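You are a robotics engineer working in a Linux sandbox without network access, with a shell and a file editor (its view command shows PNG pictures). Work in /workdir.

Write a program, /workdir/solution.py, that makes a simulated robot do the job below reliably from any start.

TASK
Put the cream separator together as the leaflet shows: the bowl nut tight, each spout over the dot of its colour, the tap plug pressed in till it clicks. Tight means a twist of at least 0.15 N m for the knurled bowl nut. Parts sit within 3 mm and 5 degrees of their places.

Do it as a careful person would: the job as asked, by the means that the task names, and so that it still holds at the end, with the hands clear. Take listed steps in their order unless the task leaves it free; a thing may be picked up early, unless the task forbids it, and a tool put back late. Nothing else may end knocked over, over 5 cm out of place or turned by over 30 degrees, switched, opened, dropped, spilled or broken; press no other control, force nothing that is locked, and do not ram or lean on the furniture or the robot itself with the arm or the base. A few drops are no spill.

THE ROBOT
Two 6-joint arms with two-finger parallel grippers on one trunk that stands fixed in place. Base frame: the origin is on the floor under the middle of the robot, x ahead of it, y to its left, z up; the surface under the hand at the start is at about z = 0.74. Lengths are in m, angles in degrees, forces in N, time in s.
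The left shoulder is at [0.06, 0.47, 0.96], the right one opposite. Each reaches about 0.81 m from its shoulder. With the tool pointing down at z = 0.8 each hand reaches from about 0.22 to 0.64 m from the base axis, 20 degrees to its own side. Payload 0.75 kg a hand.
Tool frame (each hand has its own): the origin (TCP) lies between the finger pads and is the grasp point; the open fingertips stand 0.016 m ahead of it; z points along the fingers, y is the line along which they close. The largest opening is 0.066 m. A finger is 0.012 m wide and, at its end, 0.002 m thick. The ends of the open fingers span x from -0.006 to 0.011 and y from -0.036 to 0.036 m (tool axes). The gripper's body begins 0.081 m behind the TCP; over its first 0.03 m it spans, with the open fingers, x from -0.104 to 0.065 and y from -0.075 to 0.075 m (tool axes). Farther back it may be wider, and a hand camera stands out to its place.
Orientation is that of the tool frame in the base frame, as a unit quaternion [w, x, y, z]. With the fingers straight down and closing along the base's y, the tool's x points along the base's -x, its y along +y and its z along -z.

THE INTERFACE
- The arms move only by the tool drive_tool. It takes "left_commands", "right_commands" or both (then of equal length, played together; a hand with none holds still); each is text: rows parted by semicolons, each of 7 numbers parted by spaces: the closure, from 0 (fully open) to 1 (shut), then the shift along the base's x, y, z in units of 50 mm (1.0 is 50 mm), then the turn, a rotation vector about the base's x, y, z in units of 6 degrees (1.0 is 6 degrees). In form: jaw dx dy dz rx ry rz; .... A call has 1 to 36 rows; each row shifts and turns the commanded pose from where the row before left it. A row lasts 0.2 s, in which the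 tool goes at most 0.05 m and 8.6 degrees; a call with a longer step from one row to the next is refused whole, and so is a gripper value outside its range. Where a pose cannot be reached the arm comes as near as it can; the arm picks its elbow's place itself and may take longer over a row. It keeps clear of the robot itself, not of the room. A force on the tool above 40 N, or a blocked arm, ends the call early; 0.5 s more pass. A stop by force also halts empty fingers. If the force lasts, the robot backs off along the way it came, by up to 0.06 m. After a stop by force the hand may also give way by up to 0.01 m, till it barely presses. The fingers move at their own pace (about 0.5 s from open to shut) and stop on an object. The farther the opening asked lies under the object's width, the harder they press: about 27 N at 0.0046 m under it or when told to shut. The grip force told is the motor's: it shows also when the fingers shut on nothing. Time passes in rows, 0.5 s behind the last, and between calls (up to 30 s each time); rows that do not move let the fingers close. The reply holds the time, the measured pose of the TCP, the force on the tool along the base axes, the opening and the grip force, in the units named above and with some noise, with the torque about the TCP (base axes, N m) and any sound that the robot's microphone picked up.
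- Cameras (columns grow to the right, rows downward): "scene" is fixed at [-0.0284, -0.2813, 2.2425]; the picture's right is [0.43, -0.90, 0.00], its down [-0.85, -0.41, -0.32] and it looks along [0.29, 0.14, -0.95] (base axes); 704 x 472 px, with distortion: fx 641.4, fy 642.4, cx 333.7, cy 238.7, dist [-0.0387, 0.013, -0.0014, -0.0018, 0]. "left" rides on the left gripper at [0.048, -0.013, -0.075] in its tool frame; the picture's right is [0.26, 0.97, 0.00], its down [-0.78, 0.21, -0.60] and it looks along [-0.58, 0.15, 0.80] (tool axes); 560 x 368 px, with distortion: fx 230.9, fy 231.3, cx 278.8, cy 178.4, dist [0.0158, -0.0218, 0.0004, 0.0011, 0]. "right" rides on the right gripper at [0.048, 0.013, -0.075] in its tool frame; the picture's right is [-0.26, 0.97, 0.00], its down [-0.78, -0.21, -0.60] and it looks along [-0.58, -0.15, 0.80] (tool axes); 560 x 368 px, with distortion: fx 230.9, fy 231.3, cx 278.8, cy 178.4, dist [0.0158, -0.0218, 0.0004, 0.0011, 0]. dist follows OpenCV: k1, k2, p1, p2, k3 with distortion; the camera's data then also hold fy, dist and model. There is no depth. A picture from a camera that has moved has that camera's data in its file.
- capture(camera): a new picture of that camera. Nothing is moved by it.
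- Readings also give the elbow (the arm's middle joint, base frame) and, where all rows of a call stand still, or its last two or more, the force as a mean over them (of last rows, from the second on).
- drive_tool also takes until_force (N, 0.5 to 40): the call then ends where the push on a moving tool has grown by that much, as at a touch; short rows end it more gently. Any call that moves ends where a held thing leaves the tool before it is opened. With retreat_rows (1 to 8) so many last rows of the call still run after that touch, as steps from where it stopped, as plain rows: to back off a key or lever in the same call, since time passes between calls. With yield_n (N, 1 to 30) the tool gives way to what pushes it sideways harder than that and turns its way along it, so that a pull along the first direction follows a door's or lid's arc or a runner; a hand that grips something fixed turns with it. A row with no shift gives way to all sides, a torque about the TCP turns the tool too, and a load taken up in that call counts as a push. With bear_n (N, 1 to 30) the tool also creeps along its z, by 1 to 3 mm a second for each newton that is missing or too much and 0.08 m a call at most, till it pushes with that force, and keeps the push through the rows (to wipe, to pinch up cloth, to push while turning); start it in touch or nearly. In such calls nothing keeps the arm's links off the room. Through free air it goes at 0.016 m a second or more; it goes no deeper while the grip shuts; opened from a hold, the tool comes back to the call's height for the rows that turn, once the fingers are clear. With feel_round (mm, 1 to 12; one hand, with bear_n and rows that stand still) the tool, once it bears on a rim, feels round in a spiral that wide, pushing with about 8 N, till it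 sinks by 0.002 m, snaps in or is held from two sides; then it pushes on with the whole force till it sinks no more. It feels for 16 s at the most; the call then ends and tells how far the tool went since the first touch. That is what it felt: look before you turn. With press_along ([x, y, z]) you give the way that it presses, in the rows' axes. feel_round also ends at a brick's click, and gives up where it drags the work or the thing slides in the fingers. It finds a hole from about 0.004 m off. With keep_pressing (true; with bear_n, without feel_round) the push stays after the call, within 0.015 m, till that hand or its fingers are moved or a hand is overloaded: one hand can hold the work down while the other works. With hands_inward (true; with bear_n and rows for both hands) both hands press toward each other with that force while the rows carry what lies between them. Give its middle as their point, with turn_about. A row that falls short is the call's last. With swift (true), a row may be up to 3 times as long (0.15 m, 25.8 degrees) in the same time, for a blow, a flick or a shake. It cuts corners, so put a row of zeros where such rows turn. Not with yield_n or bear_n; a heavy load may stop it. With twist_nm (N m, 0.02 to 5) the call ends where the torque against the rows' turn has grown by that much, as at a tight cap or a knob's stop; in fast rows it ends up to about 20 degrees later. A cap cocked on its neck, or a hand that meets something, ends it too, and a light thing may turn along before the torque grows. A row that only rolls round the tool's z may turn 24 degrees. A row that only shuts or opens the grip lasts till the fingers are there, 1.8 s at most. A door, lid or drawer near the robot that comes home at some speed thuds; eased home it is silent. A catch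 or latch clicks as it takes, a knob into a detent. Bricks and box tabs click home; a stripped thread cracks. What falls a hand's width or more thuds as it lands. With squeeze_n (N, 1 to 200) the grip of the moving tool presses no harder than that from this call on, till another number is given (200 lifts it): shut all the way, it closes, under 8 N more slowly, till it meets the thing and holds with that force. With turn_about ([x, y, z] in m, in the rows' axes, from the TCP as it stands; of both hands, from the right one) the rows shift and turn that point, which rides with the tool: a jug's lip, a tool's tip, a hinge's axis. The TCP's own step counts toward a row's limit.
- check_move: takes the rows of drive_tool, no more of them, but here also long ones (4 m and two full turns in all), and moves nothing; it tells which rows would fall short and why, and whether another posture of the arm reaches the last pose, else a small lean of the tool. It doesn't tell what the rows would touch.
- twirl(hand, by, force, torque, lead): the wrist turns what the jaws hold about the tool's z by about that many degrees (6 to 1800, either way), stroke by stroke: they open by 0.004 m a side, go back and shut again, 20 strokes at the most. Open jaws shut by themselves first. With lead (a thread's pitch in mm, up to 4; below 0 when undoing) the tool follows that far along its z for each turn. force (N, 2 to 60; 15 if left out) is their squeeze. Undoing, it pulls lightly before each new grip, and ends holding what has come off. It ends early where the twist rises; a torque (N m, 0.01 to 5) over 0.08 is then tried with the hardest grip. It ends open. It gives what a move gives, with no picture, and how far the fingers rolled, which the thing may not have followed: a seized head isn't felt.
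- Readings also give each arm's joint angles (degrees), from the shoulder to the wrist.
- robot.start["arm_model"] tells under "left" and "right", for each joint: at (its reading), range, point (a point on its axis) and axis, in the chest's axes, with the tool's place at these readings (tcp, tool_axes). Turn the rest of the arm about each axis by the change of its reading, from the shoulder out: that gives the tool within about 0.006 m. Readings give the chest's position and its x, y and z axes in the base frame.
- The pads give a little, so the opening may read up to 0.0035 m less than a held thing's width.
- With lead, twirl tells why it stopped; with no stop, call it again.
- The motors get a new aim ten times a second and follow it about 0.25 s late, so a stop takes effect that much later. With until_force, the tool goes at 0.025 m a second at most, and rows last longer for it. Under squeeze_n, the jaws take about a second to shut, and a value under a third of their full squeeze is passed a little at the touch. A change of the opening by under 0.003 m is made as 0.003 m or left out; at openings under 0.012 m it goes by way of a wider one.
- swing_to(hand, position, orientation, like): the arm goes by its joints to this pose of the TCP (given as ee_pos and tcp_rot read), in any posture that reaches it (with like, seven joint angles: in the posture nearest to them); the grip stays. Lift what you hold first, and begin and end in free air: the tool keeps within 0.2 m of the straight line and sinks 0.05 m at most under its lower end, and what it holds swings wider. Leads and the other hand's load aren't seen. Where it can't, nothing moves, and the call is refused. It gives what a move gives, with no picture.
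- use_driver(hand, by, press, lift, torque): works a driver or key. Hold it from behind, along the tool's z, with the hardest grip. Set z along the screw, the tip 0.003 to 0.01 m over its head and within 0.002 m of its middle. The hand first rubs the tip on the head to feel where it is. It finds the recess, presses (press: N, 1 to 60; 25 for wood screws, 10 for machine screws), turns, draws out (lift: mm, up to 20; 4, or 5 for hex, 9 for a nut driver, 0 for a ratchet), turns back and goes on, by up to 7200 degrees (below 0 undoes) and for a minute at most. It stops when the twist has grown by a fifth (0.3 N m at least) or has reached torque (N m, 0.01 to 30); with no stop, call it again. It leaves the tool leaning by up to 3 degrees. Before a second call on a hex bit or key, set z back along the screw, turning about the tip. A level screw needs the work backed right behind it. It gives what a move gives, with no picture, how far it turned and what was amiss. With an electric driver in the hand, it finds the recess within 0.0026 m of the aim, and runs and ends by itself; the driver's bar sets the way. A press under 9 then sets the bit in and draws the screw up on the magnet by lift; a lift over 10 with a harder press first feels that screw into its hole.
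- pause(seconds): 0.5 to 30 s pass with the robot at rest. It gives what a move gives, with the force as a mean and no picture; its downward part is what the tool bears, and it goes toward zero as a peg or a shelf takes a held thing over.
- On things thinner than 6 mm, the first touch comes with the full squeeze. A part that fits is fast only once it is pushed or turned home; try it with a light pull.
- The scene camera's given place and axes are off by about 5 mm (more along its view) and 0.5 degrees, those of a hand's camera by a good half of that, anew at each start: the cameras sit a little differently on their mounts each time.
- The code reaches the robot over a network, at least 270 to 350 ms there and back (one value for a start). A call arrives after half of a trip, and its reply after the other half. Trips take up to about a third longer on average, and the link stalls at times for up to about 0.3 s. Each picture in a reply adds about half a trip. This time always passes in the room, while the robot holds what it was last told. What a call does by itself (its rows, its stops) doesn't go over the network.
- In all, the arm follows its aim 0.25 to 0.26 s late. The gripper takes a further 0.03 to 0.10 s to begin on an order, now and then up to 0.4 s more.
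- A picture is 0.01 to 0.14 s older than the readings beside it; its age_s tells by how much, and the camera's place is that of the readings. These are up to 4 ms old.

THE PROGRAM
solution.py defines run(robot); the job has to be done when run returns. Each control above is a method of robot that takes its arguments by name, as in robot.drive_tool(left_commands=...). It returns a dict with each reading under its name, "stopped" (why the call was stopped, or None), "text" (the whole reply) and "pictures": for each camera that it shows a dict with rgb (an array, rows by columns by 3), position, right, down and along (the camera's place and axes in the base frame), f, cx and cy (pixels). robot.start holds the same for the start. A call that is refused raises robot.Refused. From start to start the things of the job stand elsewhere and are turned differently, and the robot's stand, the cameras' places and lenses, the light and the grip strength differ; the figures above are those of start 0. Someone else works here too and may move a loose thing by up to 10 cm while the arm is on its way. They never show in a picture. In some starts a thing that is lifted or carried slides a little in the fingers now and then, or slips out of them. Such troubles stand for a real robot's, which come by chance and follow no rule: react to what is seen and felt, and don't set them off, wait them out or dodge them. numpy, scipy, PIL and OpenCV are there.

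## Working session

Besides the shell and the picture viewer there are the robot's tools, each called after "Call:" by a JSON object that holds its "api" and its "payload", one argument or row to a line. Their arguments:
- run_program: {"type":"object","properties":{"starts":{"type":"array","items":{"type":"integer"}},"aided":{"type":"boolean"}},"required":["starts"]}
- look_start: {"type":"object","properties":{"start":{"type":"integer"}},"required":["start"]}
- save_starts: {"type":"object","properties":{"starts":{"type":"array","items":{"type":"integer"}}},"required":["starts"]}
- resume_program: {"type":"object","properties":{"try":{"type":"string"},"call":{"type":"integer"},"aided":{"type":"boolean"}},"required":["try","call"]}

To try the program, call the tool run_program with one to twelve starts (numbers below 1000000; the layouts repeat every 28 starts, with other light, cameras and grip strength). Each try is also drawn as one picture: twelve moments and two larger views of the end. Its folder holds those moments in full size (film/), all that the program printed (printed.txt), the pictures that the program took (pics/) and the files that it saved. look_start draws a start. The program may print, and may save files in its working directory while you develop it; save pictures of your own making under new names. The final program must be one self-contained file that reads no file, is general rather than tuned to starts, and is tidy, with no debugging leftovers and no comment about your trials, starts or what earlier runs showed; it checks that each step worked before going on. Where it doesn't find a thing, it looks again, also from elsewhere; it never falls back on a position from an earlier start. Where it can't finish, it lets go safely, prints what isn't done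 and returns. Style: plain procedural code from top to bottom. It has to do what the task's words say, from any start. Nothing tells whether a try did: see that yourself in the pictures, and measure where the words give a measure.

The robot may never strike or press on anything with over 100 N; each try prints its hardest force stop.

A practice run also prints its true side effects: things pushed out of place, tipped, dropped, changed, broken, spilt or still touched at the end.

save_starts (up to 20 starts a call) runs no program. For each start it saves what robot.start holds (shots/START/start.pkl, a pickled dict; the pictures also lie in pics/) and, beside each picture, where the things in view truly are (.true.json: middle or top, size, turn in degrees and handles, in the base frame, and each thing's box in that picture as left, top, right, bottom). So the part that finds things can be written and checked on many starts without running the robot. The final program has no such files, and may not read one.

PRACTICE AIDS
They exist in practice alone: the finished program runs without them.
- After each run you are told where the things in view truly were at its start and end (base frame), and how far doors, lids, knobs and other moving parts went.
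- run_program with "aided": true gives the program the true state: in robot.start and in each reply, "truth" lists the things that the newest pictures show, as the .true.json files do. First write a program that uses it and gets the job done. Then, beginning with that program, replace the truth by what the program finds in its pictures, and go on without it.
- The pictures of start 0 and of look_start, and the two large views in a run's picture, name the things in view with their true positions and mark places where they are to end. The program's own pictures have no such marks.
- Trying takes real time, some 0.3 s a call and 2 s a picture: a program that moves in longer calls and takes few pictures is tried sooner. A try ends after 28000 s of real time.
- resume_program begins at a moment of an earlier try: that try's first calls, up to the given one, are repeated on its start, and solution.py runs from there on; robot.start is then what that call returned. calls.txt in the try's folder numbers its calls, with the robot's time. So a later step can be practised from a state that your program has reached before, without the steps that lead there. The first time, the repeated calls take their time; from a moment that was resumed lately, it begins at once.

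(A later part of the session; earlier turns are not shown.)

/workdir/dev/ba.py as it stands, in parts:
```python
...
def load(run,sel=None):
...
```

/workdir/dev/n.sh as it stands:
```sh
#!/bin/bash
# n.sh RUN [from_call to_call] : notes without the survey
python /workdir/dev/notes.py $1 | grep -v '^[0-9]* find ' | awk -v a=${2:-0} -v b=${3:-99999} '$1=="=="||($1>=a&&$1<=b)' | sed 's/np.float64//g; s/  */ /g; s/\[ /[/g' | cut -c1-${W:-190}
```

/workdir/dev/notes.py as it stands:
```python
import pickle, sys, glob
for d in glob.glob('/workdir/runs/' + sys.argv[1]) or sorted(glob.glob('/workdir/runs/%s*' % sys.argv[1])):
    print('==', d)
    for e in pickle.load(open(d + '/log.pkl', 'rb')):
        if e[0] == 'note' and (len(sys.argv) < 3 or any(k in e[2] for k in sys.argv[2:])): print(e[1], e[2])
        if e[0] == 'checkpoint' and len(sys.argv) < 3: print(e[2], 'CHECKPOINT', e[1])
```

```bash
cd /workdir && W=190 dev/n.sh 023_start2 | tail -90
```

```text
89 sight chamber 0.65 moved [0.5 0.5 0.5 -1.1 0.9 0.7] [None, None, None] w 5.60
90 watch l chamber 0.69 [None, 0.83, 0.8] [1.4 13.1 1.5 0. ] [0.7 12.4 1.5 0. ]
91 down to 4.00 [-0.3 0.5 5.1] [1.7, 3.2, 4.6]
92 watch l chamber 0.68 [None, 0.82, 0.85] [0.5 5.1 0.3 0. ] [0.8 5.1 0.3 0. ]
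95 inspect l chamber 0.68 [None, 0.81, 0.88] [0.9 0.3 0.2 0. ]
95 DONE fit the chamber [('skim milk ', [0.436, -0.025], [0.829, 0.887], 126.0, 0), ('cream spou', [0.436, -0.077], [0.879, 0.921], -127.0, 0), ('float cham', [0.455, -0.052], [0.913, 0.959]
95 CHECKPOINT 5 fit the chamber
95 post left 2 9
97 pipe l blue spout 0.00 0.76 (0.64, 61, 33.0)
97 turned blue spout [1.5 0.2 0.6 1. ]
97 post right 7 12
99 pipe r yellow spout 0.00 0.78 (0.82, 53, 41.4)
99 turned yellow spout [0.5 0.5 0.2 -1.6]
99 DONE set the spouts over their dots 
99 CHECKPOINT 6 set the spouts over their dots
99 plan float left 35 2.72
101 take look float 0.85 [-0.4 -2.9 0.4 0.1 0.2 0. ]
103 take look float 0.82 [-0.3 -0.4 0.1 -0. 0. -0. ]
105 closed [0.5 1. -0.5] after [0.7 0.5 -0.3] width 12.70 30.90
107 sight float 0.80 moved [-1. 0.1 0.5 -0.2 0.1 0.3] [None, None, None, None] w 12.70
109 sight float 0.81 moved [0. -0.2 -0.4 -0.2 -0.3 -0.1] [None, None, None, 0.74] w 12.70
110 watch r float 0.73 [0.72, 0.89, 0.81, 0.69] [2.3 52.2 0.4 0. ] [2.3 52.2 0.4 0. ]
113 sight float 0.74 moved [-0.2 -0.1 0.8 0.6 -0.2 -0.1] [None, None, None, 0.77] w 12.70
114 watch r float 0.62 [0.76, 0.89, 0.82, 0.73] [1.1 7.2 0.7 0. ] [1.2 7.4 1.1 0. ]
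115 down to 3.00 [0.7 0.3 4.1] [1.0, -1.6, 4.3]
116 watch r float 0.68 [0.79, 0.89, 0.82, 0.72] [0.7 4.1 0.2 0. ] [0.7 3.8 0.6 0. ]
119 inspect r float 0.82 [0.74, 0.9, 0.82, 0.74] [0.7 1.2 2.8 0. ]
119 DONE fit the float [('float cham', [0.455, -0.052], [0.913, 0.959], 170.0, 0), ('milk float', [0.455, -0.051], [0.924, 0.95], 74.0, 0)]
119 CHECKPOINT 7 fit the float
119 plan tank right 30 0.63
121 take look tank 0.91 [0.2 0.8 0.1 0. 0.1 -0. ]
123 take look tank 0.86 [-0. 0.2 0.1 0. 0. -0. ]
125 closed [-0.4 0.8 -0.8] after [-1.4 0.6 -0.8] width 3.20 31.10
127 sight tank 0.81 moved [-3.9 2.8 6.8 -4.3 -0.1 -2.5] [None, None, None, None, None] w 3.20
130 sight tank 0.83 moved [0.2 0.3 0.3 0. -0. 0.6] [None, None, None, None, None] w 3.20
130 post left 3 2
132 watch l tank 0.74 [None, None, 0.86, 0.71, 0.76] [1.1 26.6 1. 0. ] [2.7 27.1 1.2 0. ]
134 sight tank 0.81 moved [0.1 0.2 0.1 0.1 0. 0.4] [None, None, None, None, None] w 3.20
135 watch l tank 0.71 [None, None, 0.88, 0.78, None] [0.4 11.5 0.5 0. ] [0.6 11.3 0.5 0. ]
136 down to 4.00 [-0.5 -0.5 4.7] [11.7, 15.2, 2.1]
137 watch l tank 0.75 [None, None, 0.9, 0.8, None] [0.7 4.7 0.2 0. ] [0.5 4.7 0.2 0. ]
140 inspect l tank 0.73 [None, None, 0.89, 0.67, None] [1.7 -0.3 0.1 0. ]
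140 DONE fit the tank [('skim milk ', [0.436, -0.025], [0.829, 0.887], 126.0, 0), ('cream spou', [0.436, -0.077], [0.879, 0.921], -127.0, 0), ('milk tank', [0.455, -0.053], [0.951, 1.031], -
140 CHECKPOINT 8 fit the tank
140 post left 5 5
142 pipe l blue spout 0.00 0.75 (0.7, 61, 34.7)
142 turned blue spout [1.3 -0.3 0.6 1.1]
142 post right 1 9
144 pipe r yellow spout 0.00 0.79 (0.81, 53, 39.6)
144 turned yellow spout [0.8 0.4 0.5 -1.7]
144 DONE set the spouts over their dots 
144 CHECKPOINT 9 set the spouts over their dots
144 plan plug right 50 1.13
148 plug ways [0.6, 0.43]
148 take look plug 0.77 [-4.3 4.9 -0.2 -0.3 -1.3 4.2]
150 plug ways [0.74, 0.43]
150 take look plug 0.74 [-0.6 -0.1 0.4 0.1 0.4 -0.1]
152 closed [-0.6 -0.6 -0.1] after [-2. -1.4 -0.8] width 22.60 31.60
154 sight plug 0.88 moved [2.8 1.1 -2.4 -0.5 1.4 0.8] [None, None, None, None, None, None] w 22.60
157 sight plug 0.79 moved [-1.1 -0.3 1.7 0. -0.7 -0.1] [None, None, None, None, None, 0.95] w 22.60
157 post left 5 6
159 watch l plug 0.52 [None, None, None, None, None, 0.78] [5.4 92.8 0.7 0. ] [5.6 93.4 1. 0. ]
162 sight plug 0.78 moved [0.1 0. -0.1 -0.1 0.2 -0. ] [None, None, None, None, None, 0.82] w 22.60
163 watch l plug 0.49 [None, None, None, None, None, 0.79] [2.8 15.9 0.7 0. ] [2.5 15.9 0.7 0. ]
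164 down to 10.00 [-1.6 1.5 12.4] [0.3, -0.3, 6.9]
165 down to 3.50 [0.1 0.1 3.5] [2.2, 2.0, 4.7]
166 watch l plug 0.52 [None, None, None, None, None, 0.8] [0.2 3.5 0.2 0. ] [1.1 3.4 0.4 0. ]
167 press 5 [3.7 0.7 0.8 0. ] [-1.7 -1. -0. ] [2.8, 4.1, 3.6] None 
168 press 9 [5.6 -0.8 1.6 0. ] [-2.1 -2.3 -0. ] [-1.1, -4.5, 1.2] None snap
171 post left 2 7
173 inspect l plug 0.65 [None, None, None, None, None, None] [6.3 2.6 11.2 0. ]
173 post right 1 7
175 inspect r plug 0.50 [None, 0.8, 0.47, None, None, None] [6. 3.5 10.5 0. ]
175 TROUBLE fit_part ('plug',) it does not sit right 
180 inspect l plug 0.65 [None, None, None, None, None, None] [5.6 1.3 12.9 0. ]
181 inspect r plug 0.50 [None, 0.75, 0.47, None, None, None] [5.8 3.1 11.5 0. ]
181 TROUBLE fit_part ('plug',) it does not sit right 
186 inspect l plug 0.69 [None, None, None, None, None, None] [4.6 1.4 12.2 0. ]
187 inspect r plug 0.50 [None, 0.73, 0.47, None, None, None] [4.6 3. 11.3 0. ]
187 TROUBLE fit_part ('plug',) it does not sit right 
192 inspect l plug 0.72 [None, None, None, None, None, None] [4.2 1.1 12.5 0. ]
193 inspect r plug 0.52 [None, 0.75, 0.5, None, None, None] [4.2 1.6 11.6 0. ]
193 TROUBLE fit_part ('plug',) it does not sit right 
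198 inspect l plug 0.71 [None, None, None, None, None, None] [3.8 -0. 12.6 0. ]
199 inspect r plug 0.55 [None, 0.74, 0.5, None, None, None] [4.3 1.2 11.8 0. ]
199 TROUBLE fit_part ('plug',) it does not sit right 
204 inspect l plug 0.72 [None, None, None, None, None, None] [3.6 -0.3 13. 0. ]
205 inspect r plug 0.60 [None, 0.76, None, None, None, None] [4.1 1.3 11.7 0. ]
205 TROUBLE fit_part ('plug',) it does not sit right 
207 CRASH Traceback (most recent call last):
```

```bash
cd /workdir && cat dev/replies.py; cat > dev/tr.py <<'E'
import pickle, sys
import numpy as np
np.set_printoptions(precision=1, suppress=True, linewidth=200)
L = pickle.load(open('/workdir/runs/%s/log.pkl' % sys.argv[1], 'rb'))
a, b, hand = int(sys.argv[2]), int(sys.argv[3]), sys.argv[4]
keys = sys.argv[5].split(',')
for e in L:
    if e[0] == 'reply':
        r = e[2]
        if a <= r.get('call', -1) <= b:
            print(r['call'], np.array(r[hand + '_ee_pos']) * 1000, 'F', r[hand + '_contact_force'], 'w%.1f' % (1000 * r[hand + '_gripper_width']), r.get('stopped') or '', r.get('heard') or '')
            for t in r.get('true') or []:
                if any(k in t[0] for k in keys): print('      ', t)
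E
python dev/tr.py 023_start2 163 171 right skim,cream,cham,tank,plug; sed -n '/^def press(/,/^def park/p' src/g_room.py; cat src/b_arm.py
```

```text
# replies.py RUN from to [hand]
import pickle, sys, glob, numpy as np
L=pickle.load(open((glob.glob('/workdir/runs/'+sys.argv[1]) or glob.glob('/workdir/runs/'+sys.argv[1]+'*'))[0]+'/log.pkl','rb'))
t0,t1=float(sys.argv[2]),float(sys.argv[3]); hs=sys.argv[4:] or ['left','right']
for e in L:
    if e[0]=='reply' and t0<=e[1]['time']<=t1:
        r=e[1]; print(r['time'], *['%s %s w%.1f g%.0f F%s'%(h[0],(np.array(r[h+'_ee_pos'])*1000).round(1),r[h+'_gripper_width']*1000,r[h+'_grip_force'],r[h+'_contact_force']) for h in hs], r.get('stopped') or '', r.get('heard') or '')
    if e[0]=='capture keys' and 'keys' in sys.argv: print(e[1])
def press(hand, q, point, force, shift):
    """From the posture q, pushes down on a point with so many newtons and moves it sideways by a shift."""
    arm, J = ARMS[hand], jacobian(hand, q, point)
    torques = J[:3].T @ (-force * UP)
    bent = q + torques / STIFFNESS + np.linalg.solve(J, np.r_[shift, 0, 0, 0])
    way, arm['way'] = np.sign(torques) * (np.abs(torques) > 0.03 * force), np.zeros(6)
    full = bent + lead(hand, q, way)
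    return send(hand, [(arm['aim'] + full) / 2, full, full, full, bent + lead(hand, q, arm['way'])])


def park(hand):
# ---------------------------------------------------------------- moving the arms

OPENING = 0.066
STICK = np.array([0.03, 0.10, 0.05, 0.08, 0.08, 0.15]) * DEG
STIFFNESS = np.array([100, 400, 430, 12, 57, 11.5])


def demand(condition, trouble):
    if not condition:
        raise RuntimeError(trouble)


def take_readings(reply):
    for hand, arm in ARMS.items():
        q = np.delete(reply[hand + '_joint angles'], 2) * DEG
        q[[0, 3, 5]] *= -SIDE[hand]
        tcp = forward(hand, q)[:3, 3]
        J = jacobian(hand, q, tcp)[:3]
        arm['q'] = q + J.T @ np.linalg.solve(J @ J.T + 0.03 * np.eye(3), reply[hand + '_ee_pos'] - tcp)
        arm['width'] = reply[hand + '_gripper_width']
        arm['squeeze'] = reply[hand + '_grip_force']  #dbg
        arm['borne'] = reply[hand + '_contact_force'][2]
    STATE['heard'] += reply.get('heard') or ''
    STATE['reply'] = reply  #dbg
    record('reply', dict({k: v for k, v in reply.items() if k not in ('pictures', 'truth', 'arm_model', 'text')}, call=CALLS[0], true=brief(reply.get('truth'))), {h: (a['q'], a.get('aim'), a.get('way')) for h, a in ARMS.items()})  #dbg
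    return reply


def lead(hand, q, way):
    """How far each motor's aim lies from its joint while that moves this way, by sag and friction."""
    load = gravity_levers(hand, q)
    friction = np.array([0.14, 0.40 + 0.95 * abs(load[1]), 0.42, 0.14, 0.22, 0.14])
    return (way * friction - load * [0, 1.6, 0.45, 0.3, 0.35, 0]) * DEG


def send(hand, aims, **options):
    """Plays motor aims, one row each; a step too long for a row is split."""
    arm, rows = ARMS[hand], []
    last = forward(hand, arm['aim'])
    for aim in aims:
        pose = forward(hand, aim)
        step = difference(pose, last)
        count = int(max(np.linalg.norm(step[:3]) / 0.049, np.linalg.norm(step[3:]) / (8.5 * DEG))) + 1
        row = np.r_[arm['jaw'], step[:3] / 0.05 / count, step[3:] / (6 * DEG) / count]
        rows += [' '.join('%.5f' % value for value in row)] * count
        last, arm['aim'] = pose, aim
    for first in range(0, len(rows), 36):
        reply = take_readings(STATE['robot'].drive_tool(**{hand + '_commands': '; '.join(rows[first:first + 36])}, **options))
        if reply['stopped']:
            break
    return reply


def follow(hand, path, rest=1, free=True, **options):
    """Leads the joints along a path. A move in free air also shows where the aim has drifted to."""
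    arm = ARMS[hand]
    held, aim, way, aims = arm['q'], arm['aim'], arm['way'], []
    moved, trust = np.zeros(6, bool), min(0.3 + np.abs(path[-1] - held).max() / (40 * DEG), 0.7)
    for q in path:
        moving = np.abs(q - held) > STICK
        new_way = np.where(moving, np.sign(q - held), way)
        ahead = lead(hand, q, new_way)
        if not aims and new_way[1] != way[1]:
            aims.append(np.where(moving, held + ahead, aim))
        held, aim, way = np.where(moving, q, held), np.where(moving, q + ahead, aim), new_way
        moved |= moving
        aims.append(aim)
    arm['way'] = way
    reply = send(hand, aims + [aim] * rest, **options)
    if reply['stopped']:
        arm['way'] = np.zeros(6)
        arm['aim'] = arm['q'] + lead(hand, arm['q'], arm['way'])
    elif free:
        arm['aim'] = arm['aim'] + trust * moved * (arm['q'] - held)
    return reply
```

```bash
cd /workdir && sed -i 's/r = e\[2\]/r = e[1]/' dev/tr.py && python dev/tr.py 023_start2 163 171 right skim,cream,cham,tank,plug; echo; python dev/tr.py 023_start6 180 190 right skim,cream,tank,plug;  python dev/tr.py 023_start6 180 190 left xx; W=190 dev/n.sh 023_start6 165 215
```

```text
164 [ 450.8  -53.6 1051.9] F [0.3, -0.3, 6.9] w22.6  
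165 [ 452.5  -55.1 1043. ] F [2.2, 2.0, 4.7] w22.6  
167 [ 450.9  -56.1 1040.3] F [2.8, 4.1, 3.6] w22.6  
168 [ 450.5  -57.5 1038.9] F [-1.1, -4.5, 1.2] w22.6  snap
169 [ 450.4  -57.3 1038.9] F [5.7, 5.4, 3.9] w22.6  
170 [ 449.6  -56.8 1038.7] F [-1.0, -0.4, -2.5] w36.7  
171 [ 421.6  -82.7 1071.9] F [9.5, 10.5, 1.7] w36.6  

181 [ 402.4  -52.4 1049.8] F [2.2, 1.4, 4.5] w22.7  
182 [ 402.7  -52.  1043. ] F [2.2, 1.6, 5.0] w22.5  
184 [ 401.6  -53.8 1039.6] F [-2.7, -1.0, -2.5] w22.5  
185 [ 401.6  -54.9 1039.6] F [-2.3, -0.5, -0.9] w22.3  
186 [ 401.1  -55.2 1037. ] F [-2.7, 0.2, 3.4] w22.5  snap
187 [ 400.7  -55.5 1036.7] F [-3.3, -1.6, -4.1] w22.5  
188 [ 400.7  -55.6 1036.8] F [-1.6, -0.5, 0.7] w36.5  
189 [ 384.3  -88.9 1072.1] F [8.5, 10.1, 2.1] w36.5  
181 [ 334.3   30.  1105.4] F [-3.1, 6.5, -1.7] w65.5  
182 [ 334.3   29.9 1105.4] F [-3.8, 5.5, -1.5] w65.5  
184 [ 334.3   29.7 1105.3] F [-2.6, 4.4, -1.9] w65.5  
185 [ 334.3   29.7 1105.2] F [-2.0, 3.4, -1.5] w65.5  
186 [ 334.3   29.6 1105.1] F [-2.0, 3.6, -0.8] w65.5  snap
187 [ 334.4   29.5 1105. ] F [-2.0, 3.2, -0.6] w65.5  
188 [ 334.2   29.2 1104.6] F [-1.5, 3.8, -1.6] w65.5  
189 [ 334.2   29.1 1104.4] F [-2.0, 3.1, -1.2] w65.5  
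== /workdir/runs/023_start6
166 plug ways [0.64, 0.42]
166 take look plug 0.61 [0. 2. -0.1 -1.1 -0.6 -0.1]
168 plug ways [0.71, 0.44]
168 take look plug 0.71 [0.6 -0.6 1.1 2.5 1.4 -0.6]
170 closed [0.9 -0.3 -0.3] after [1.1 -0.6 0.1] width 22.50 32.10
172 sight plug 0.81 moved [0. 1.1 -0.3 -0.6 -0.2 0.9] [None, None, None, None, None, None] w 22.50
174 sight plug 0.75 moved [-0.3 -3.1 -0.3 4.6 -0.3 0.5] [None, None, None, None, None, 0.92] w 22.70
174 post left 2 7
176 watch l plug 0.63 [None, None, 0.92, None, None, 0.8] [4.4 88.4 2.9 0. ] [5.2 89. 2.9 0. ]
179 sight plug 0.78 moved [0.3 0.6 -0.3 -0.2 0.2 0.2] [None, None, None, None, None, 0.79] w 22.70
180 watch l plug 0.61 [None, None, 0.88, None, None, 0.81] [1.1 17.5 0.5 0. ] [1.1 17.6 0.3 0. ]
181 down to 10.00 [-0.3 -0.4 11.3] [2.2, 1.4, 4.5]
182 down to 3.50 [0.1 -0. 4.4] [2.2, 1.6, 5.0]
183 watch l plug 0.69 [None, None, 0.9, None, None, 0.78] [0.1 4.4 0.1 0. ] [0.4 4.4 0.2 0. ]
184 press 5 [3.7 1. 0.7 0. ] [-1.2 -1.7 -0. ] [-2.7, -1.0, -2.5] None 
185 press 9 [5.2 0.9 1.2 0. ] [-1.3 -2.7 -0. ] [-2.3, -0.5, -0.9] None 
186 press 13 [6.6 -1.7 2. 0. ] [-1.9 -3.1 -0. ] [-2.7, 0.2, 3.4] None snap
190 inspect l plug 0.71 [None, None, 0.76, None, None, 0.81] [0.7 -0.5 1.4 0. ]
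190 DONE fit the plug [('milk tank', [0.405, -0.052], [0.951, 1.031], -77.0, 0)]
190 CHECKPOINT 10 fit the plug
190 post left 4 5
192 pipe l blue spout 22.00 0.81 (0.74, 52, 30.4)
192 turned blue spout [0.6 -0.4 0.5 21.3]
192 post right 1 9
194 pipe r yellow spout 20.00 0.81 (0.75, 50, 33.7)
194 turned yellow spout [1.1 0.4 0.3 23.3]
194 turn spout blue spout left 21.22 0.00 3.81 2.74
197 pipe l blue spout 24.00 0.80 (0.42, 71, 9.0)
197 pipe l blue spout 0.00 0.80 (0.87, 65, 57.2)
197 turned blue spout [0.8 -0.5 0.5 21.5]
202 pipe l blue spout 6.00 0.81 (0.8, 71, 63.4)
202 turned blue spout [0.5 -0.5 0.5 4.6]
203 pipe r yellow spout -16.00 0.78 (0.76, 53, 36.7)
203 turned yellow spout [0.3 0.4 0.4 8.3]
203 turn spout blue spout left 4.67 0.00 3.81 2.76
205 pipe l blue spout 2.00 0.81 (0.9, 69, 62.9)
205 turned blue spout [0.8 -0.4 0.5 4.6]
210 pipe l blue spout 6.00 0.81 (0.87, 70, 62.3)
210 turned blue spout [1.2 -0.3 0.5 4.7]
211 pipe r yellow spout 0.00 0.80 (0.78, 53, 38.0)
211 turned yellow spout [0.1 0.3 0.4 8.6]
211 turn spout blue spout left 4.73 0.00 3.81 2.77
213 pipe l blue spout 2.00 0.81 (0.89, 69, 62.3)
213 turned blue spout [1.2 -0.3 0.6 4.8]
```

```bash
cd /workdir && grep -n "def brief" -A8 dev/dbg.py; python - <<'E'
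import pickle
L = pickle.load(open('/workdir/runs/023_start2/log.pkl', 'rb'))
for e in L:
    if e[0]=='reply' and 164<=e[1]['call']<=171: print(e[1]['call'], e[1]['true'])
E
cat src/c_shapes.py; sed -n '1,60p' src/j_watch.py
```

```text
33:def brief(t):
34-    t = (t['things'] if isinstance(t, dict) else t) or []
35-    return {x['name']: (x['centre'][0], x['centre'][1], x['foot_top_z'][0], x['yaw'], x['tilt']) for x in t if x['foot_top_z'][0] > 0.8 or 'plug' in x['name']}
164 {'skim milk spout': (0.436, -0.025, 0.829, 126.0, 0), 'cream spout': (0.436, -0.077, 0.879, -127.0, 0), 'float chamber': (0.455, -0.052, 0.913, 170.0, 0), 'milk float': (0.455, -0.051, 0.924, 74.0, 0), 'milk tank': (0.456, -0.052, 0.951, -107.0, 0), 'tap plug': (0.454, -0.051, 0.976, -144.0, 1)}
165 {'skim milk spout': (0.436, -0.025, 0.829, 126.0, 0), 'cream spout': (0.436, -0.077, 0.879, -127.0, 0), 'float chamber': (0.455, -0.052, 0.913, 170.0, 0), 'milk float': (0.455, -0.051, 0.924, 74.0, 0), 'milk tank': (0.456, -0.052, 0.951, -107.0, 0), 'tap plug': (0.455, -0.053, 0.967, -145.0, 1)}
167 {'skim milk spout': (0.437, -0.023, 0.829, 124.0, 0), 'cream spout': (0.438, -0.065, 0.869, -129.0, 8), 'float chamber': (0.457, -0.045, 0.912, 169.0, 8), 'milk float': (0.456, -0.047, 0.926, 82.0, 8), 'milk tank': (0.455, -0.051, 0.946, -106.0, 8), 'tap plug': (0.455, -0.051, 0.97, -142.0, 4)}
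168 {'skim milk spout': (0.437, -0.023, 0.829, 124.0, 0), 'cream spout': (0.438, -0.065, 0.871, -129.0, 7), 'float chamber': (0.457, -0.044, 0.913, 169.0, 7), 'milk float': (0.457, -0.046, 0.927, 82.0, 7), 'milk tank': (0.455, -0.05, 0.947, -106.0, 7), 'tap plug': (0.455, -0.051, 0.968, -142.0, 7)}
169 {'skim milk spout': (0.437, -0.023, 0.829, 124.0, 0), 'cream spout': (0.438, -0.065, 0.871, -129.0, 7), 'float chamber': (0.457, -0.044, 0.913, 169.0, 7), 'milk float': (0.457, -0.046, 0.927, 82.0, 7), 'milk tank': (0.455, -0.05, 0.947, -106.0, 7), 'tap plug': (0.455, -0.051, 0.968, -142.0, 7)}
170 {'skim milk spout': (0.437, -0.024, 0.829, 124.0, 0), 'cream spout': (0.436, -0.069, 0.861, -130.0, 11), 'float chamber': (0.454, -0.052, 0.907, 168.0, 11), 'milk float': (0.453, -0.053, 0.923, 82.0, 11), 'milk tank': (0.45, -0.062, 0.94, -106.0, 11), 'tap plug': (0.449, -0.064, 0.964, -142.0, 11)}
171 {'skim milk spout': (0.437, -0.024, 0.829, 124.0, 0), 'cream spout': (0.435, -0.069, 0.862, -131.0, 10), 'float chamber': (0.453, -0.052, 0.907, 167.0, 10), 'milk float': (0.453, -0.053, 0.923, 81.0, 10), 'milk tank': (0.449, -0.061, 0.94, -107.0, 10), 'tap plug': (0.448, -0.063, 0.964, -143.0, 10)}
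# ---------------------------------------------------------------- the parts

def body(outline, place=None, rounded=False):
    """A solid of revolution: (radius, height) corners in mm, up the outside and down the inside."""
    return {'outline': np.reshape(outline, (-1, 2)) * MM, 'place': frame() if place is None else place, 'rounded': rounded}


def box(place, x, y, z):
    """A box by its ranges in mm along the axes of a place."""
    ranges = np.array([x, y, z]) * MM
    return invert(place @ frame(ranges.mean(1))), (ranges[:, 1] - ranges[:, 0]) / 2


def cup(height, inside):
    """A cup that stands with its foot lip in the chamfered rim of the one below."""
    return body([45, 0, 45, 7.8, 52, 7.8, 52, height, 47.3, height, 45.8, height - 1.5] + inside)


def pipe(height):
    return body([7, 56, 7, 117.5, 4.8, 117.5], frame(height * MM * UP, about_y(100.4 * DEG)))


DOTS = {'blue spout': np.array([-44, 62.5, 7.4]) * MM, 'yellow spout': np.array([-44, -62.5, 7.4]) * MM}
SHAPES = {
    'stand': [body([50.3, 7, 35.2, 20.3, 35.2, 61.3, 52, 75, 52, 96.8, 47.3, 96.8, 45.8, 95.3, 45.8, 75.7, 12.1, 75.7, 12.1, 88, 5, 88, 5, 111, 0, 111])],
    'base': [body([35.2, 0, 35.2, 4.8, 28.1, 4.8, 28.1, 8.8, 13, 8.8, 13, 30.2, 8, 30.2, 8, 73, 4.6, 74.6, 4.6, 87, 0, 87])],
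    'ring': [body([29.8, 0, 35, 0, 35, 4.8, 29.8, 4.8, 29.8, 0])],
    'disc': [body([29.7, 0, 29.7, 2.6, 13, 24.6, 8.45, 24.6])],
    'top disc': [body([29.7, 0, 29.7, 2.6, 11.7, 24, 11.7, 34.7, 8.4, 34.7])],
    'hood': [body([35.1, 0, 35.1, 28, 16, 54.1, 16, 66, 8.2, 66])],
    'nut': [body([14.55, 0, 14.55, 13, 5, 13])],
    'blue spout': [cup(58, [45.8, 39, 42, 39, 42, 45, 38.9, 45, 38.9, 36, 45.8, 36, 45.8, 8, 42.5, 8, 42.5, 0, 45, 0]), pipe(55.6)],
    'yellow spout': [cup(42, [45.8, 15, 25, 15, 25, 21, 21.8, 21, 21.8, 12, 42.5, 12, 42.5, 0, 45, 0]), pipe(31.6)],
    'chamber': [cup(46, [45.8, 11, 30, 11, 30, 17, 27.8, 17, 27.8, 11, 3.5, 11])],
    'float': [body([25, 0, 25, 10, 23, 12, 7, 12, 7, 24, 5, 26, 0, 26], rounded=True)],
    'tank': [body([45, 0, 45, 8, 52, 8, 80, 50, 80, 80, 76.3, 80, 76.3, 50.2, 47.9, 11.1, 10, 11.1, 10, 26, 5.8, 26])],
    'holder': [body([24, 0, 24, 4.6, 12, 4.6, 12, 20, 4.4, 20])],
    'plug': [body([0, 0, 4.4, 0, 4.4, 14, 7.6, 14, 7.6, 18.2, 5.05, 18.2, 5.05, 63.7, 11.7, 63.7, 11.7, 82, 0, 82])],
}

# The stand's plate, and what rises from it: column, bridge, crank and handle. Ranges in mm from the spindle.
PLATE = (-72, 170), (-77, 77), (0, 7)
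FITTINGS = [((90, 154), (-23, 23), (0, 126)), ((30, 90), (-20, 20), (0, 56)), ((113, 131), (-47, -23), (35, 112)), ((111, 133), (-100, -46), (33, 55))]

# The outline of a finger as its camera sees it, and two hulls round it: x, distance from the pad, z.
FINGER_EDGE = np.array([[-19.16, 5.12, -35.02], [-1.15, 0.15, 15.09], [8.54, 0.63, 16.58], [16.7, 19.3, -24.86]]) * MM
FINGER_HULLS = [np.array([[-1.2, 0.1, 15.1], [8.5, 0.6, 16.6], [-30, 8.1, -65], [20.8, 28.6, -45.6], [-30, 33, -65]]) * MM,
                np.array([[16, 23, -36], [23, 32, -39], [35, 5, -59], [32, 18, -78], [-19, 31, -70], [-30, 8.1, -65]]) * MM]


# ---------------------------------------------------------------- watching the machine

# What a part goes onto; how high over the table its foot is when it is home, when it clears the machine,
# when it begins to fit and when it is let go; and how far off centre it may then be. All in mm.
Seat = collections.namedtuple('Seat', 'onto home clear entry release slack')
SEATS = {'base': Seat('stand', 88, 126, 112, 90.5, 2.5), 'ring': Seat('base', 92.8, 187, 99, 97, 1.2),
         **{name: Seat('base', 98 + 4 * index, 187, 151, 110 + 4 * index, 3) for index, name in enumerate(DISCS)},
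         'top disc': Seat('base', 122, 187, 151, 130, 3), 'hood': Seat('base', 97.8, 187, 128, 100.5, 2.5),
         'nut': Seat('base', 173, 189, 175, 172.5, 1.2), 'blue spout': Seat('stand', 89, 190, 97, 93.5, 2.5),
         'yellow spout': Seat('blue spout', 139, 190, 147, 143, 2.5), 'chamber': Seat('yellow spout', 173, 194, 181, 177, 2.5),
         'float': Seat('chamber', 184, 230, 190, 187, 1.8), 'tank': Seat('chamber', 211, 234, 219, 215, 2.5),
         'plug': Seat('tank', 223, 305, 237, 226.5, 2.5)}
CUPS = ['blue spout', 'yellow spout', 'chamber', 'tank']


def seat_of(name, height=None):
    """A part's pose when it is home, or straight above that. The cups have play and are kept toward the spindle."""
    stand, seat = pose_of('stand'), SEATS[name]
    below = pose_of(seat.onto)[:3, 3]
    rise = (seat.home if height is None else height) - (SEATS[seat.onto].home if seat.onto in SEATS else 0)
    inward = np.clip(stand[:2, 3] - below[:2], -0.4 * MM, 0.4 * MM) * (name in CUPS)
    yaw = np.arctan2(DOTS[name][1], DOTS[name][0]) if name in DOTS else 0
    return frame(below + np.r_[inward, rise * MM], stand[:3, :3] @ about_z(yaw))


def misfit(name):
    """How far a part is from home: sideways and upward in mm, tilted and turned in degrees."""
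    T = invert(seat_of(name)) @ pose_of(name)
    turned = np.arctan2(T[1, 0], T[0, 0]) if name in DOTS else 0
    return np.array([np.hypot(*T[:2, 3]) / MM, T[2, 3] / MM, np.arccos(min(T[2, 2], 1)) / DEG, turned / DEG])


def mounted(name):
    return known(name) and THINGS[name]['parent'] == 'stand'


def tower():
    """The stand and those parts on it that may still show."""
    parts = [name for name in SEATS if mounted(name)]
    cups = [name for name in parts if SEATS[name].onto not in ('stand', 'base') or name in DOTS]
    return ['stand'] + (cups if len(cups) > 1 else [name for name in parts if name == 'base' or name in parts[-2:]])


def shown_edges(view, name, T):
    """The edge points of a thing at the pose T that a view would show, in the thing's own frame."""
    seen = invert(camera_pose(view)) @ T
    points = visible_edges(view, THINGS[name]['kind'], seen, 8.0)[0]
    return points[uncovered(view, name, carry(seen, points))]


def pipe_merit(view, name, T=None):
    points = shown_edges(view, name, pose_of(name) if T is None else T)
    return np.log((np.hypot(points[:, 0], points[:, 1]) > 0.08).sum() + 2) + 0.5 * np.log(len(points) + 5)


def seat_merit(view, name):
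    """How much a view shows of a part's seat, of the machine below it and of the spouts' pipes."""
    below = sum(len(shown_edges(view, part, pose_of(part))) for part in tower() if part != name)
    pipes = sum(pipe_merit(view, spout) for spout in DOTS if mounted(spout))
    pipes += 2 * pipe_merit(view, name, seat_of(name, SEATS[name].entry)) if name in DOTS else 0
```

```bash
cd /workdir && cat > dev/tr.py <<'E'
# tr.py RUN from to hand keys : readings and truth per drive reply
import pickle, sys
import numpy as np
np.set_printoptions(precision=1, suppress=True, linewidth=200)
L = pickle.load(open('/workdir/runs/%s/log.pkl' % sys.argv[1], 'rb'))
a, b, hand = int(sys.argv[2]), int(sys.argv[3]), sys.argv[4]
keys = sys.argv[5].split(',')
for e in L:
    if e[0] == 'reply':
        r = e[1]
        if a <= r.get('call', -1) <= b:
            T = ['%s %.0f %.0f %.0f y%d t%d' % (k, *(1000 * np.array(t[:3])), t[3], t[4]) for k in keys for n, t in (r.get('true') or {}).items() if k in n]
            print(r['call'], np.array(r[hand + '_ee_pos']) * 1000, 'F', np.round(r[hand + '_contact_force']).astype(int), 'w%.0f' % (1000 * r[hand + '_gripper_width']), (r.get('stopped') or '')[:30], r.get('heard') or '', '|', '; '.join(T))
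E
python dev/tr.py 023_start6 180 202 right skim,cream,cham,tank,plug; echo; python dev/tr.py 023_start3 97 112 right skim,cream,cham;  W=170 dev/n.sh 023_start3 88 125
```

```text
181 [ 402.4  -52.4 1049.8] F [2 1 4] w23   | skim 387 -24 829 y125 t0; cream 387 -77 879 y-127 t0; cham 406 -52 913 y24 t0; tank 407 -52 951 y-85 t0
182 [ 402.7  -52.  1043. ] F [2 2 5] w22   | skim 387 -24 829 y125 t0; cream 387 -77 879 y-127 t0; cham 406 -52 913 y24 t0; tank 407 -52 951 y-85 t0
184 [ 401.6  -53.8 1039.6] F [-3 -1 -2] w22   | skim 387 -25 829 y125 t0; cream 386 -78 879 y-127 t0; cham 406 -53 913 y24 t0; tank 406 -54 951 y-84 t0
185 [ 401.6  -54.9 1039.6] F [-2  0 -1] w22   | skim 387 -25 829 y125 t0; cream 386 -78 879 y-127 t0; cham 406 -53 913 y24 t0; tank 406 -54 951 y-84 t0
186 [ 401.1  -55.2 1037. ] F [-3  0  3] w22  snap | skim 378 -33 829 y146 t1; cream 399 -84 878 y-102 t1; cham 405 -52 913 y44 t1; tank 405 -54 950 y-77 t1
187 [ 400.7  -55.5 1036.7] F [-3 -2 -4] w22   | skim 378 -33 829 y146 t0; cream 398 -83 879 y-102 t0; cham 405 -53 913 y44 t0; tank 405 -54 951 y-77 t0
188 [ 400.7  -55.6 1036.8] F [-2  0  1] w36   | skim 378 -33 829 y146 t0; cream 398 -83 879 y-102 t0; cham 405 -53 913 y44 t0; tank 405 -52 951 y-77 t0
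189 [ 384.3  -88.9 1072.1] F [ 8 10  2] w36   | skim 378 -33 829 y146 t0; cream 398 -83 879 y-102 t0; cham 405 -53 913 y44 t0; tank 405 -52 951 y-77 t0
191 [ 383.8  -90.1 1071.4] F [6 6 0] w36   | skim 378 -33 829 y146 t0; cream 398 -83 879 y-102 t0; cham 405 -53 913 y44 t0; tank 405 -52 951 y-77 t0
193 [ 325.9 -151.9  994.1] F [1 1 4] w66   | skim 378 -33 829 y146 t0; cream 398 -83 879 y-102 t0; cham 405 -53 913 y44 t0; tank 405 -52 951 y-77 t0; plug 405 -52 963 y-110 t0
195 [ 324.6 -152.8  991.4] F [-1 -2  2] w66   | skim 378 -33 829 y146 t0; cream 398 -83 879 y-102 t0; cham 405 -53 913 y44 t0; tank 405 -52 951 y-77 t0; plug 405 -52 963 y-110 t0
196 [ 324.5 -152.9  991.1] F [-1 -2  1] w66   | skim 378 -33 829 y146 t0; cream 398 -83 879 y-102 t0; cham 405 -53 913 y44 t0; tank 405 -52 951 y-77 t0; plug 405 -52 963 y-110 t0
198 [ 324.3 -153.   990.6] F [ 1 -1  1] w66   | skim 378 -33 829 y146 t0; cream 398 -83 879 y-102 t0; cham 405 -53 913 y44 t0; tank 405 -52 951 y-77 t0
199 [ 324.1 -153.1  990.1] F [-1 -1  1] w66   | skim 385 -25 829 y130 t0; cream 391 -78 879 y-117 t0; cham 405 -50 913 y29 t0; tank 405 -49 951 y-91 t0
200 [ 324.  -152.9  990.1] F [ 0 -3  0] w66   | skim 385 -25 829 y129 t0; cream 391 -78 879 y-117 t0; cham 405 -50 913 y29 t0; tank 405 -49 951 y-91 t0
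201 [ 323.9 -152.9  989.9] F [-1 -2  1] w66   | skim 385 -25 829 y129 t0; cream 391 -78 879 y-117 t0; cham 405 -50 913 y29 t0; tank 405 -49 951 y-91 t0

97 [367.2 -84.1 977.8] F [-5 -5 -2] w5   | skim 386 -73 829 y126 t0; cream 386 -126 879 y-126 t0; cham 415 -95 936 y-26 t2
99 [366.5 -83.6 962.2] F [1 2 5] w5   | skim 386 -73 829 y126 t0; cream 386 -126 879 y-126 t0; cham 414 -95 920 y-26 t2
102 [366.5 -83.  955.7] F [2 3 7] w5   | skim 382 -79 829 y138 t0; cream 391 -129 879 y-119 t0; cham 414 -93 912 y-25 t7
104 [366.8 -83.6 961. ] F [-1  1 -8] w5   | skim 382 -79 829 y138 t0; cream 391 -129 879 y-119 t0; cham 414 -94 918 y-25 t6
106 [367.1 -84.6 957.2] F [2 3 6] w5   | skim 382 -79 829 y138 t0; cream 391 -129 879 y-119 t0; cham 414 -95 914 y-26 t7
108 [365.5 -85.5 958.4] F [ -9 -10  -5] w5   | skim 382 -79 829 y138 t0; cream 391 -129 879 y-119 t0; cham 413 -96 916 y-25 t6
110 [367.2 -83.2 955.7] F [3 3 8] w5   | skim 382 -79 829 y138 t0; cream 391 -129 879 y-119 t0; cham 415 -94 913 y-25 t7
112 [366.7 -83.4 954.4] F [0 1 4] w28   | skim 382 -79 829 y138 t0; cream 390 -129 879 y-119 t0; cham 411 -96 903 y-26 t14
== /workdir/runs/023_start3
89 take look chamber 0.74 [-0.2 -0.2 0. -0. 0.1 -0. ]
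91 closed [-0.1 0.6 1.1] after [-0.5 0.2 1.3] width 5.00 32.10
93 sight chamber 0.35 moved [0.1 8. -5.1 -0.2 0. 1.6] [None, None, None] w 5.00
96 sight chamber 0.37 moved [-0.2 0. -0. 0. -0.1 -0.3] [None, None, None] w 5.00
96 post left 10 2
98 watch l chamber None [None, 0.57, 0.61] [1.2 28.6 0.5 0. ] [1.3 28.6 0.5 0. ]
100 sight chamber 0.38 moved [-0.1 0.1 -0.2 -0. -0. -0.2] [None, None, None] w 5.00
101 watch l chamber None [None, 0.64, 0.53] [1. 12.3 0.3 0. ] [1. 12.3 0.3 0. ]
102 down to 4.00 [0.7 1.6 6.6] [1.5, 3.0, 7.2]
103 watch l chamber None [None, 0.52, None] [1.8 6.6 0.8 0. ] [1.8 6.5 0.8 0. ]
105 watch l chamber None [None, 0.57, 0.45] [0.9 11.6 0.1 0. ] [0.8 11.6 0.1 0. ]
106 down to 4.00 [0.8 -0.6 7.9] [1.5, 2.9, 6.0]
107 watch l chamber None [None, 0.59, 0.56] [1. 7.9 0.4 0. ] [1. 7.9 0.4 0. ]
109 watch l chamber None [None, 0.6, 0.56] [2. 8.8 0.5 0. ] [2. 8.8 0.5 0. ]
110 down to 4.00 [0.9 1.2 6.4] [2.8, 3.0, 7.7]
111 watch l chamber None [None, 0.54, 0.48] [1.5 6.4 0.6 0. ] [1.5 6.4 0.6 0. ]
114 inspect l chamber None [None, 0.77, 0.83] [0.2 -0. 0. 0. ]
114 post right 5 15
116 inspect r chamber 0.52 [None, 0.73, 0.75] [10.2 6.8 7.9 0. ]
116 TROUBLE fit_part ('chamber',) it does not sit right 
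121 inspect l chamber None [None, 0.71, 0.83] [0. -0. 0. 0.]
122 inspect r chamber 0.50 [None, 0.74, 0.77] [10.5 6.9 8.8 0. ]
122 plan chamber right 30 0.40
124 take look chamber None [0. 0. 0. 0. 0. 0.]
124 TROUBLE fit_part ('chamber',) a part is no longer where it was 
```

```bash
cd /workdir && cat dev/showc.py | head -40; python dev/showc.py 023_start3 89,93,98,101 2 1.2; sed -n '60,146p' src/j_watch.py
```

```text
# showc.py RUN call,call,... [cols scale raw]  pictures by call number
exec(open('/workdir/dev/lib.py').read())
L=load_log(sys.argv[1]+'*'); idx=[i for i,e in enumerate(L) if e[0]=='picture']
if ':' in sys.argv[2]: a,b=map(int,sys.argv[2].split(':')); calls=range(a,b+1)
else: calls=[int(a) for a in sys.argv[2].split(',')]
cols=int(sys.argv[3]) if len(sys.argv)>3 else 3; scale=float(sys.argv[4]) if len(sys.argv)>4 else 1
ims=[]
for k,i in enumerate(idx):
    e=L[i]
    if e[5] in calls:
        fits=[f[2] for f in L[i+1:(idx+[len(L)])[k+1]] if f[0]=='fit' and f[2]][:14]
        ims.append(draw({'rgb':e[2]['rgb']},[] if 'raw' in sys.argv else fits,scale,0.6,f'c{e[5]} {e[1][0]}'))
mont(ims,cols,'/workdir/tmp/m.png')
    pipes += 2 * pipe_merit(view, name, seat_of(name, SEATS[name].entry)) if name in DOTS else 0
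    return np.log(len(shown_edges(view, name, seat_of(name))) + 5) + 0.6 * np.log(below + 20) + 0.2 * pipes


def take_post(hand, middle, size, merit, busy=()):
    """Sends a hand where its view of a place has most merit, clear of the other hand and its poses of work."""
    other = other_hand(hand)
    busy_joints = [ARMS[other]['q']] + [q for q in (readings_for(other, T) for T in busy) if q is not None]
    ahead = np.arctan2(*(middle - shoulder(hand))[1::-1])
    target = carry(camera_mount(hand), (0.17 + size) * np.array([0, -0.24, 0.97]))
    posts = [tool_pose(hand)] if ARMS[hand]['jaw'] == 0 else []
    stays, ARMS[hand]['jaw'], choices = len(posts), 0.0, []
    for azimuth, tilt in itertools.product(np.array([0, -25, 25, -55, 55]) * DEG, np.array([42, 26, 10]) * DEG):
        R = leaning(ahead + azimuth, tilt)
        posts.append(frame(middle - R @ target, R))
    for index, T in enumerate(posts):
        q = readings_for(hand, T)
        if posture_cost(q) < np.inf and arm_room(hand, [q])[0] > 0.02 and arms_apart(hand, [q], busy_joints)[0] > 0.026:
            view = blank_view(hand, q)
            view['other_hand'] = (busy[0] if busy else tool_pose(other)), view['other_hand'][1]
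            choices.append((merit(view) - 0.15 * posture_cost(q) + 0.35 * (index < stays), index))
    for _, index in sorted(choices, reverse=True):
        if index < stays:
            return
        if arch(hand, readings_for(hand, posts[index]))[1] < 6 * MM:
            note('post', hand, index, len(choices))  #dbg
            return travel(hand, posts[index])
    note('no post', hand)  #dbg
    park(hand)


def face_seat(hand, name, busy=()):
    size = max(footprint(name)[1], footprint(SEATS[name].onto)[1])
    take_post(hand, seat_of(name)[:3, 3] + 0.02 * UP, size, lambda view: seat_merit(view, name), busy)


def loosen(name, spread, pivot=None):
    """Allows for a thing having shifted by so much, and turned about a point, since it was last seen."""
    thing = THINGS[name]
    steps = np.eye(6) if pivot is None else step_twists(np.eye(3), pivot - thing['T'][:3, 3])
    STATE['P'][np.ix_(thing['slot'], thing['slot'])] += steps * np.square(spread) @ steps.T


def loosen_turn(name, angle, pivot):
    """Allows for a held thing having swung about a line through a point, along its own axis."""
    thing = THINGS[name]
    step = step_twists(np.eye(3), pivot - thing['T'][:3, 3])[:, 3:] @ thing['T'][:3, 2] * angle
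    STATE['P'][np.ix_(thing['slot'], thing['slot'])] += np.outer(step, step)


def loosen_cups():
    """Whatever touches the cups may slide them within their play and spin them."""
    for level, name in enumerate(filter(mounted, CUPS), 1):
        loosen(name, spread_of(0.45 * np.sqrt(level), 0.1, 0.1, 3 if name in DOTS else 0))


def hunt(view, name, pivot, least=0.4):
    """Fits a thing that may have shifted and tipped about a point by more than a single fit would find."""
    thing, start = THINGS[name], THINGS[name]['T']
    loosen(name, np.r_[np.full(3, 3 * MM), np.full(3, 2.5 * DEG)], pivot)
    best = -np.inf, start
    for tip in [(0, 0)] + [(a * size, b * size) for size in (5, 11) for a, b in ((0, 1), (0, -1), (1, 0), (-1, 0))]:
        thing['T'] = frame(pivot, turn(np.r_[tip, 0] * DEG)) @ frame(-pivot) @ start
        fit = fit_pose(view, name)
        if fit is not None and fit['shown'] > 0.2:
            best = max(best, (fit['quality'] - 0.006 * np.hypot(*tip), thing['T']), key=lambda trial: trial[0])
    thing['T'] = best[1] if best[0] > least else start
    return track(view, name, least)


def view_machine(hand, skip=None):
    """Takes a picture and measures in it what shows of the machine."""
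    view = photograph(hand)
    fits = [track(view, name) for name in tower() if name != skip]
    view['fits'] = [f and round(float(f['quality']), 2) for f in fits]  #dbg
    return view


def watch(hand, name):
    """Measures a part against the machine in one picture."""
    before = misfit(name)  #dbg
    view = view_machine(hand, name)
    fit = track(view, name, 0.4)
    note('watch', hand[0], name, fit and fit['quality'], view['fits'], before, misfit(name))  #dbg
    return fit
```

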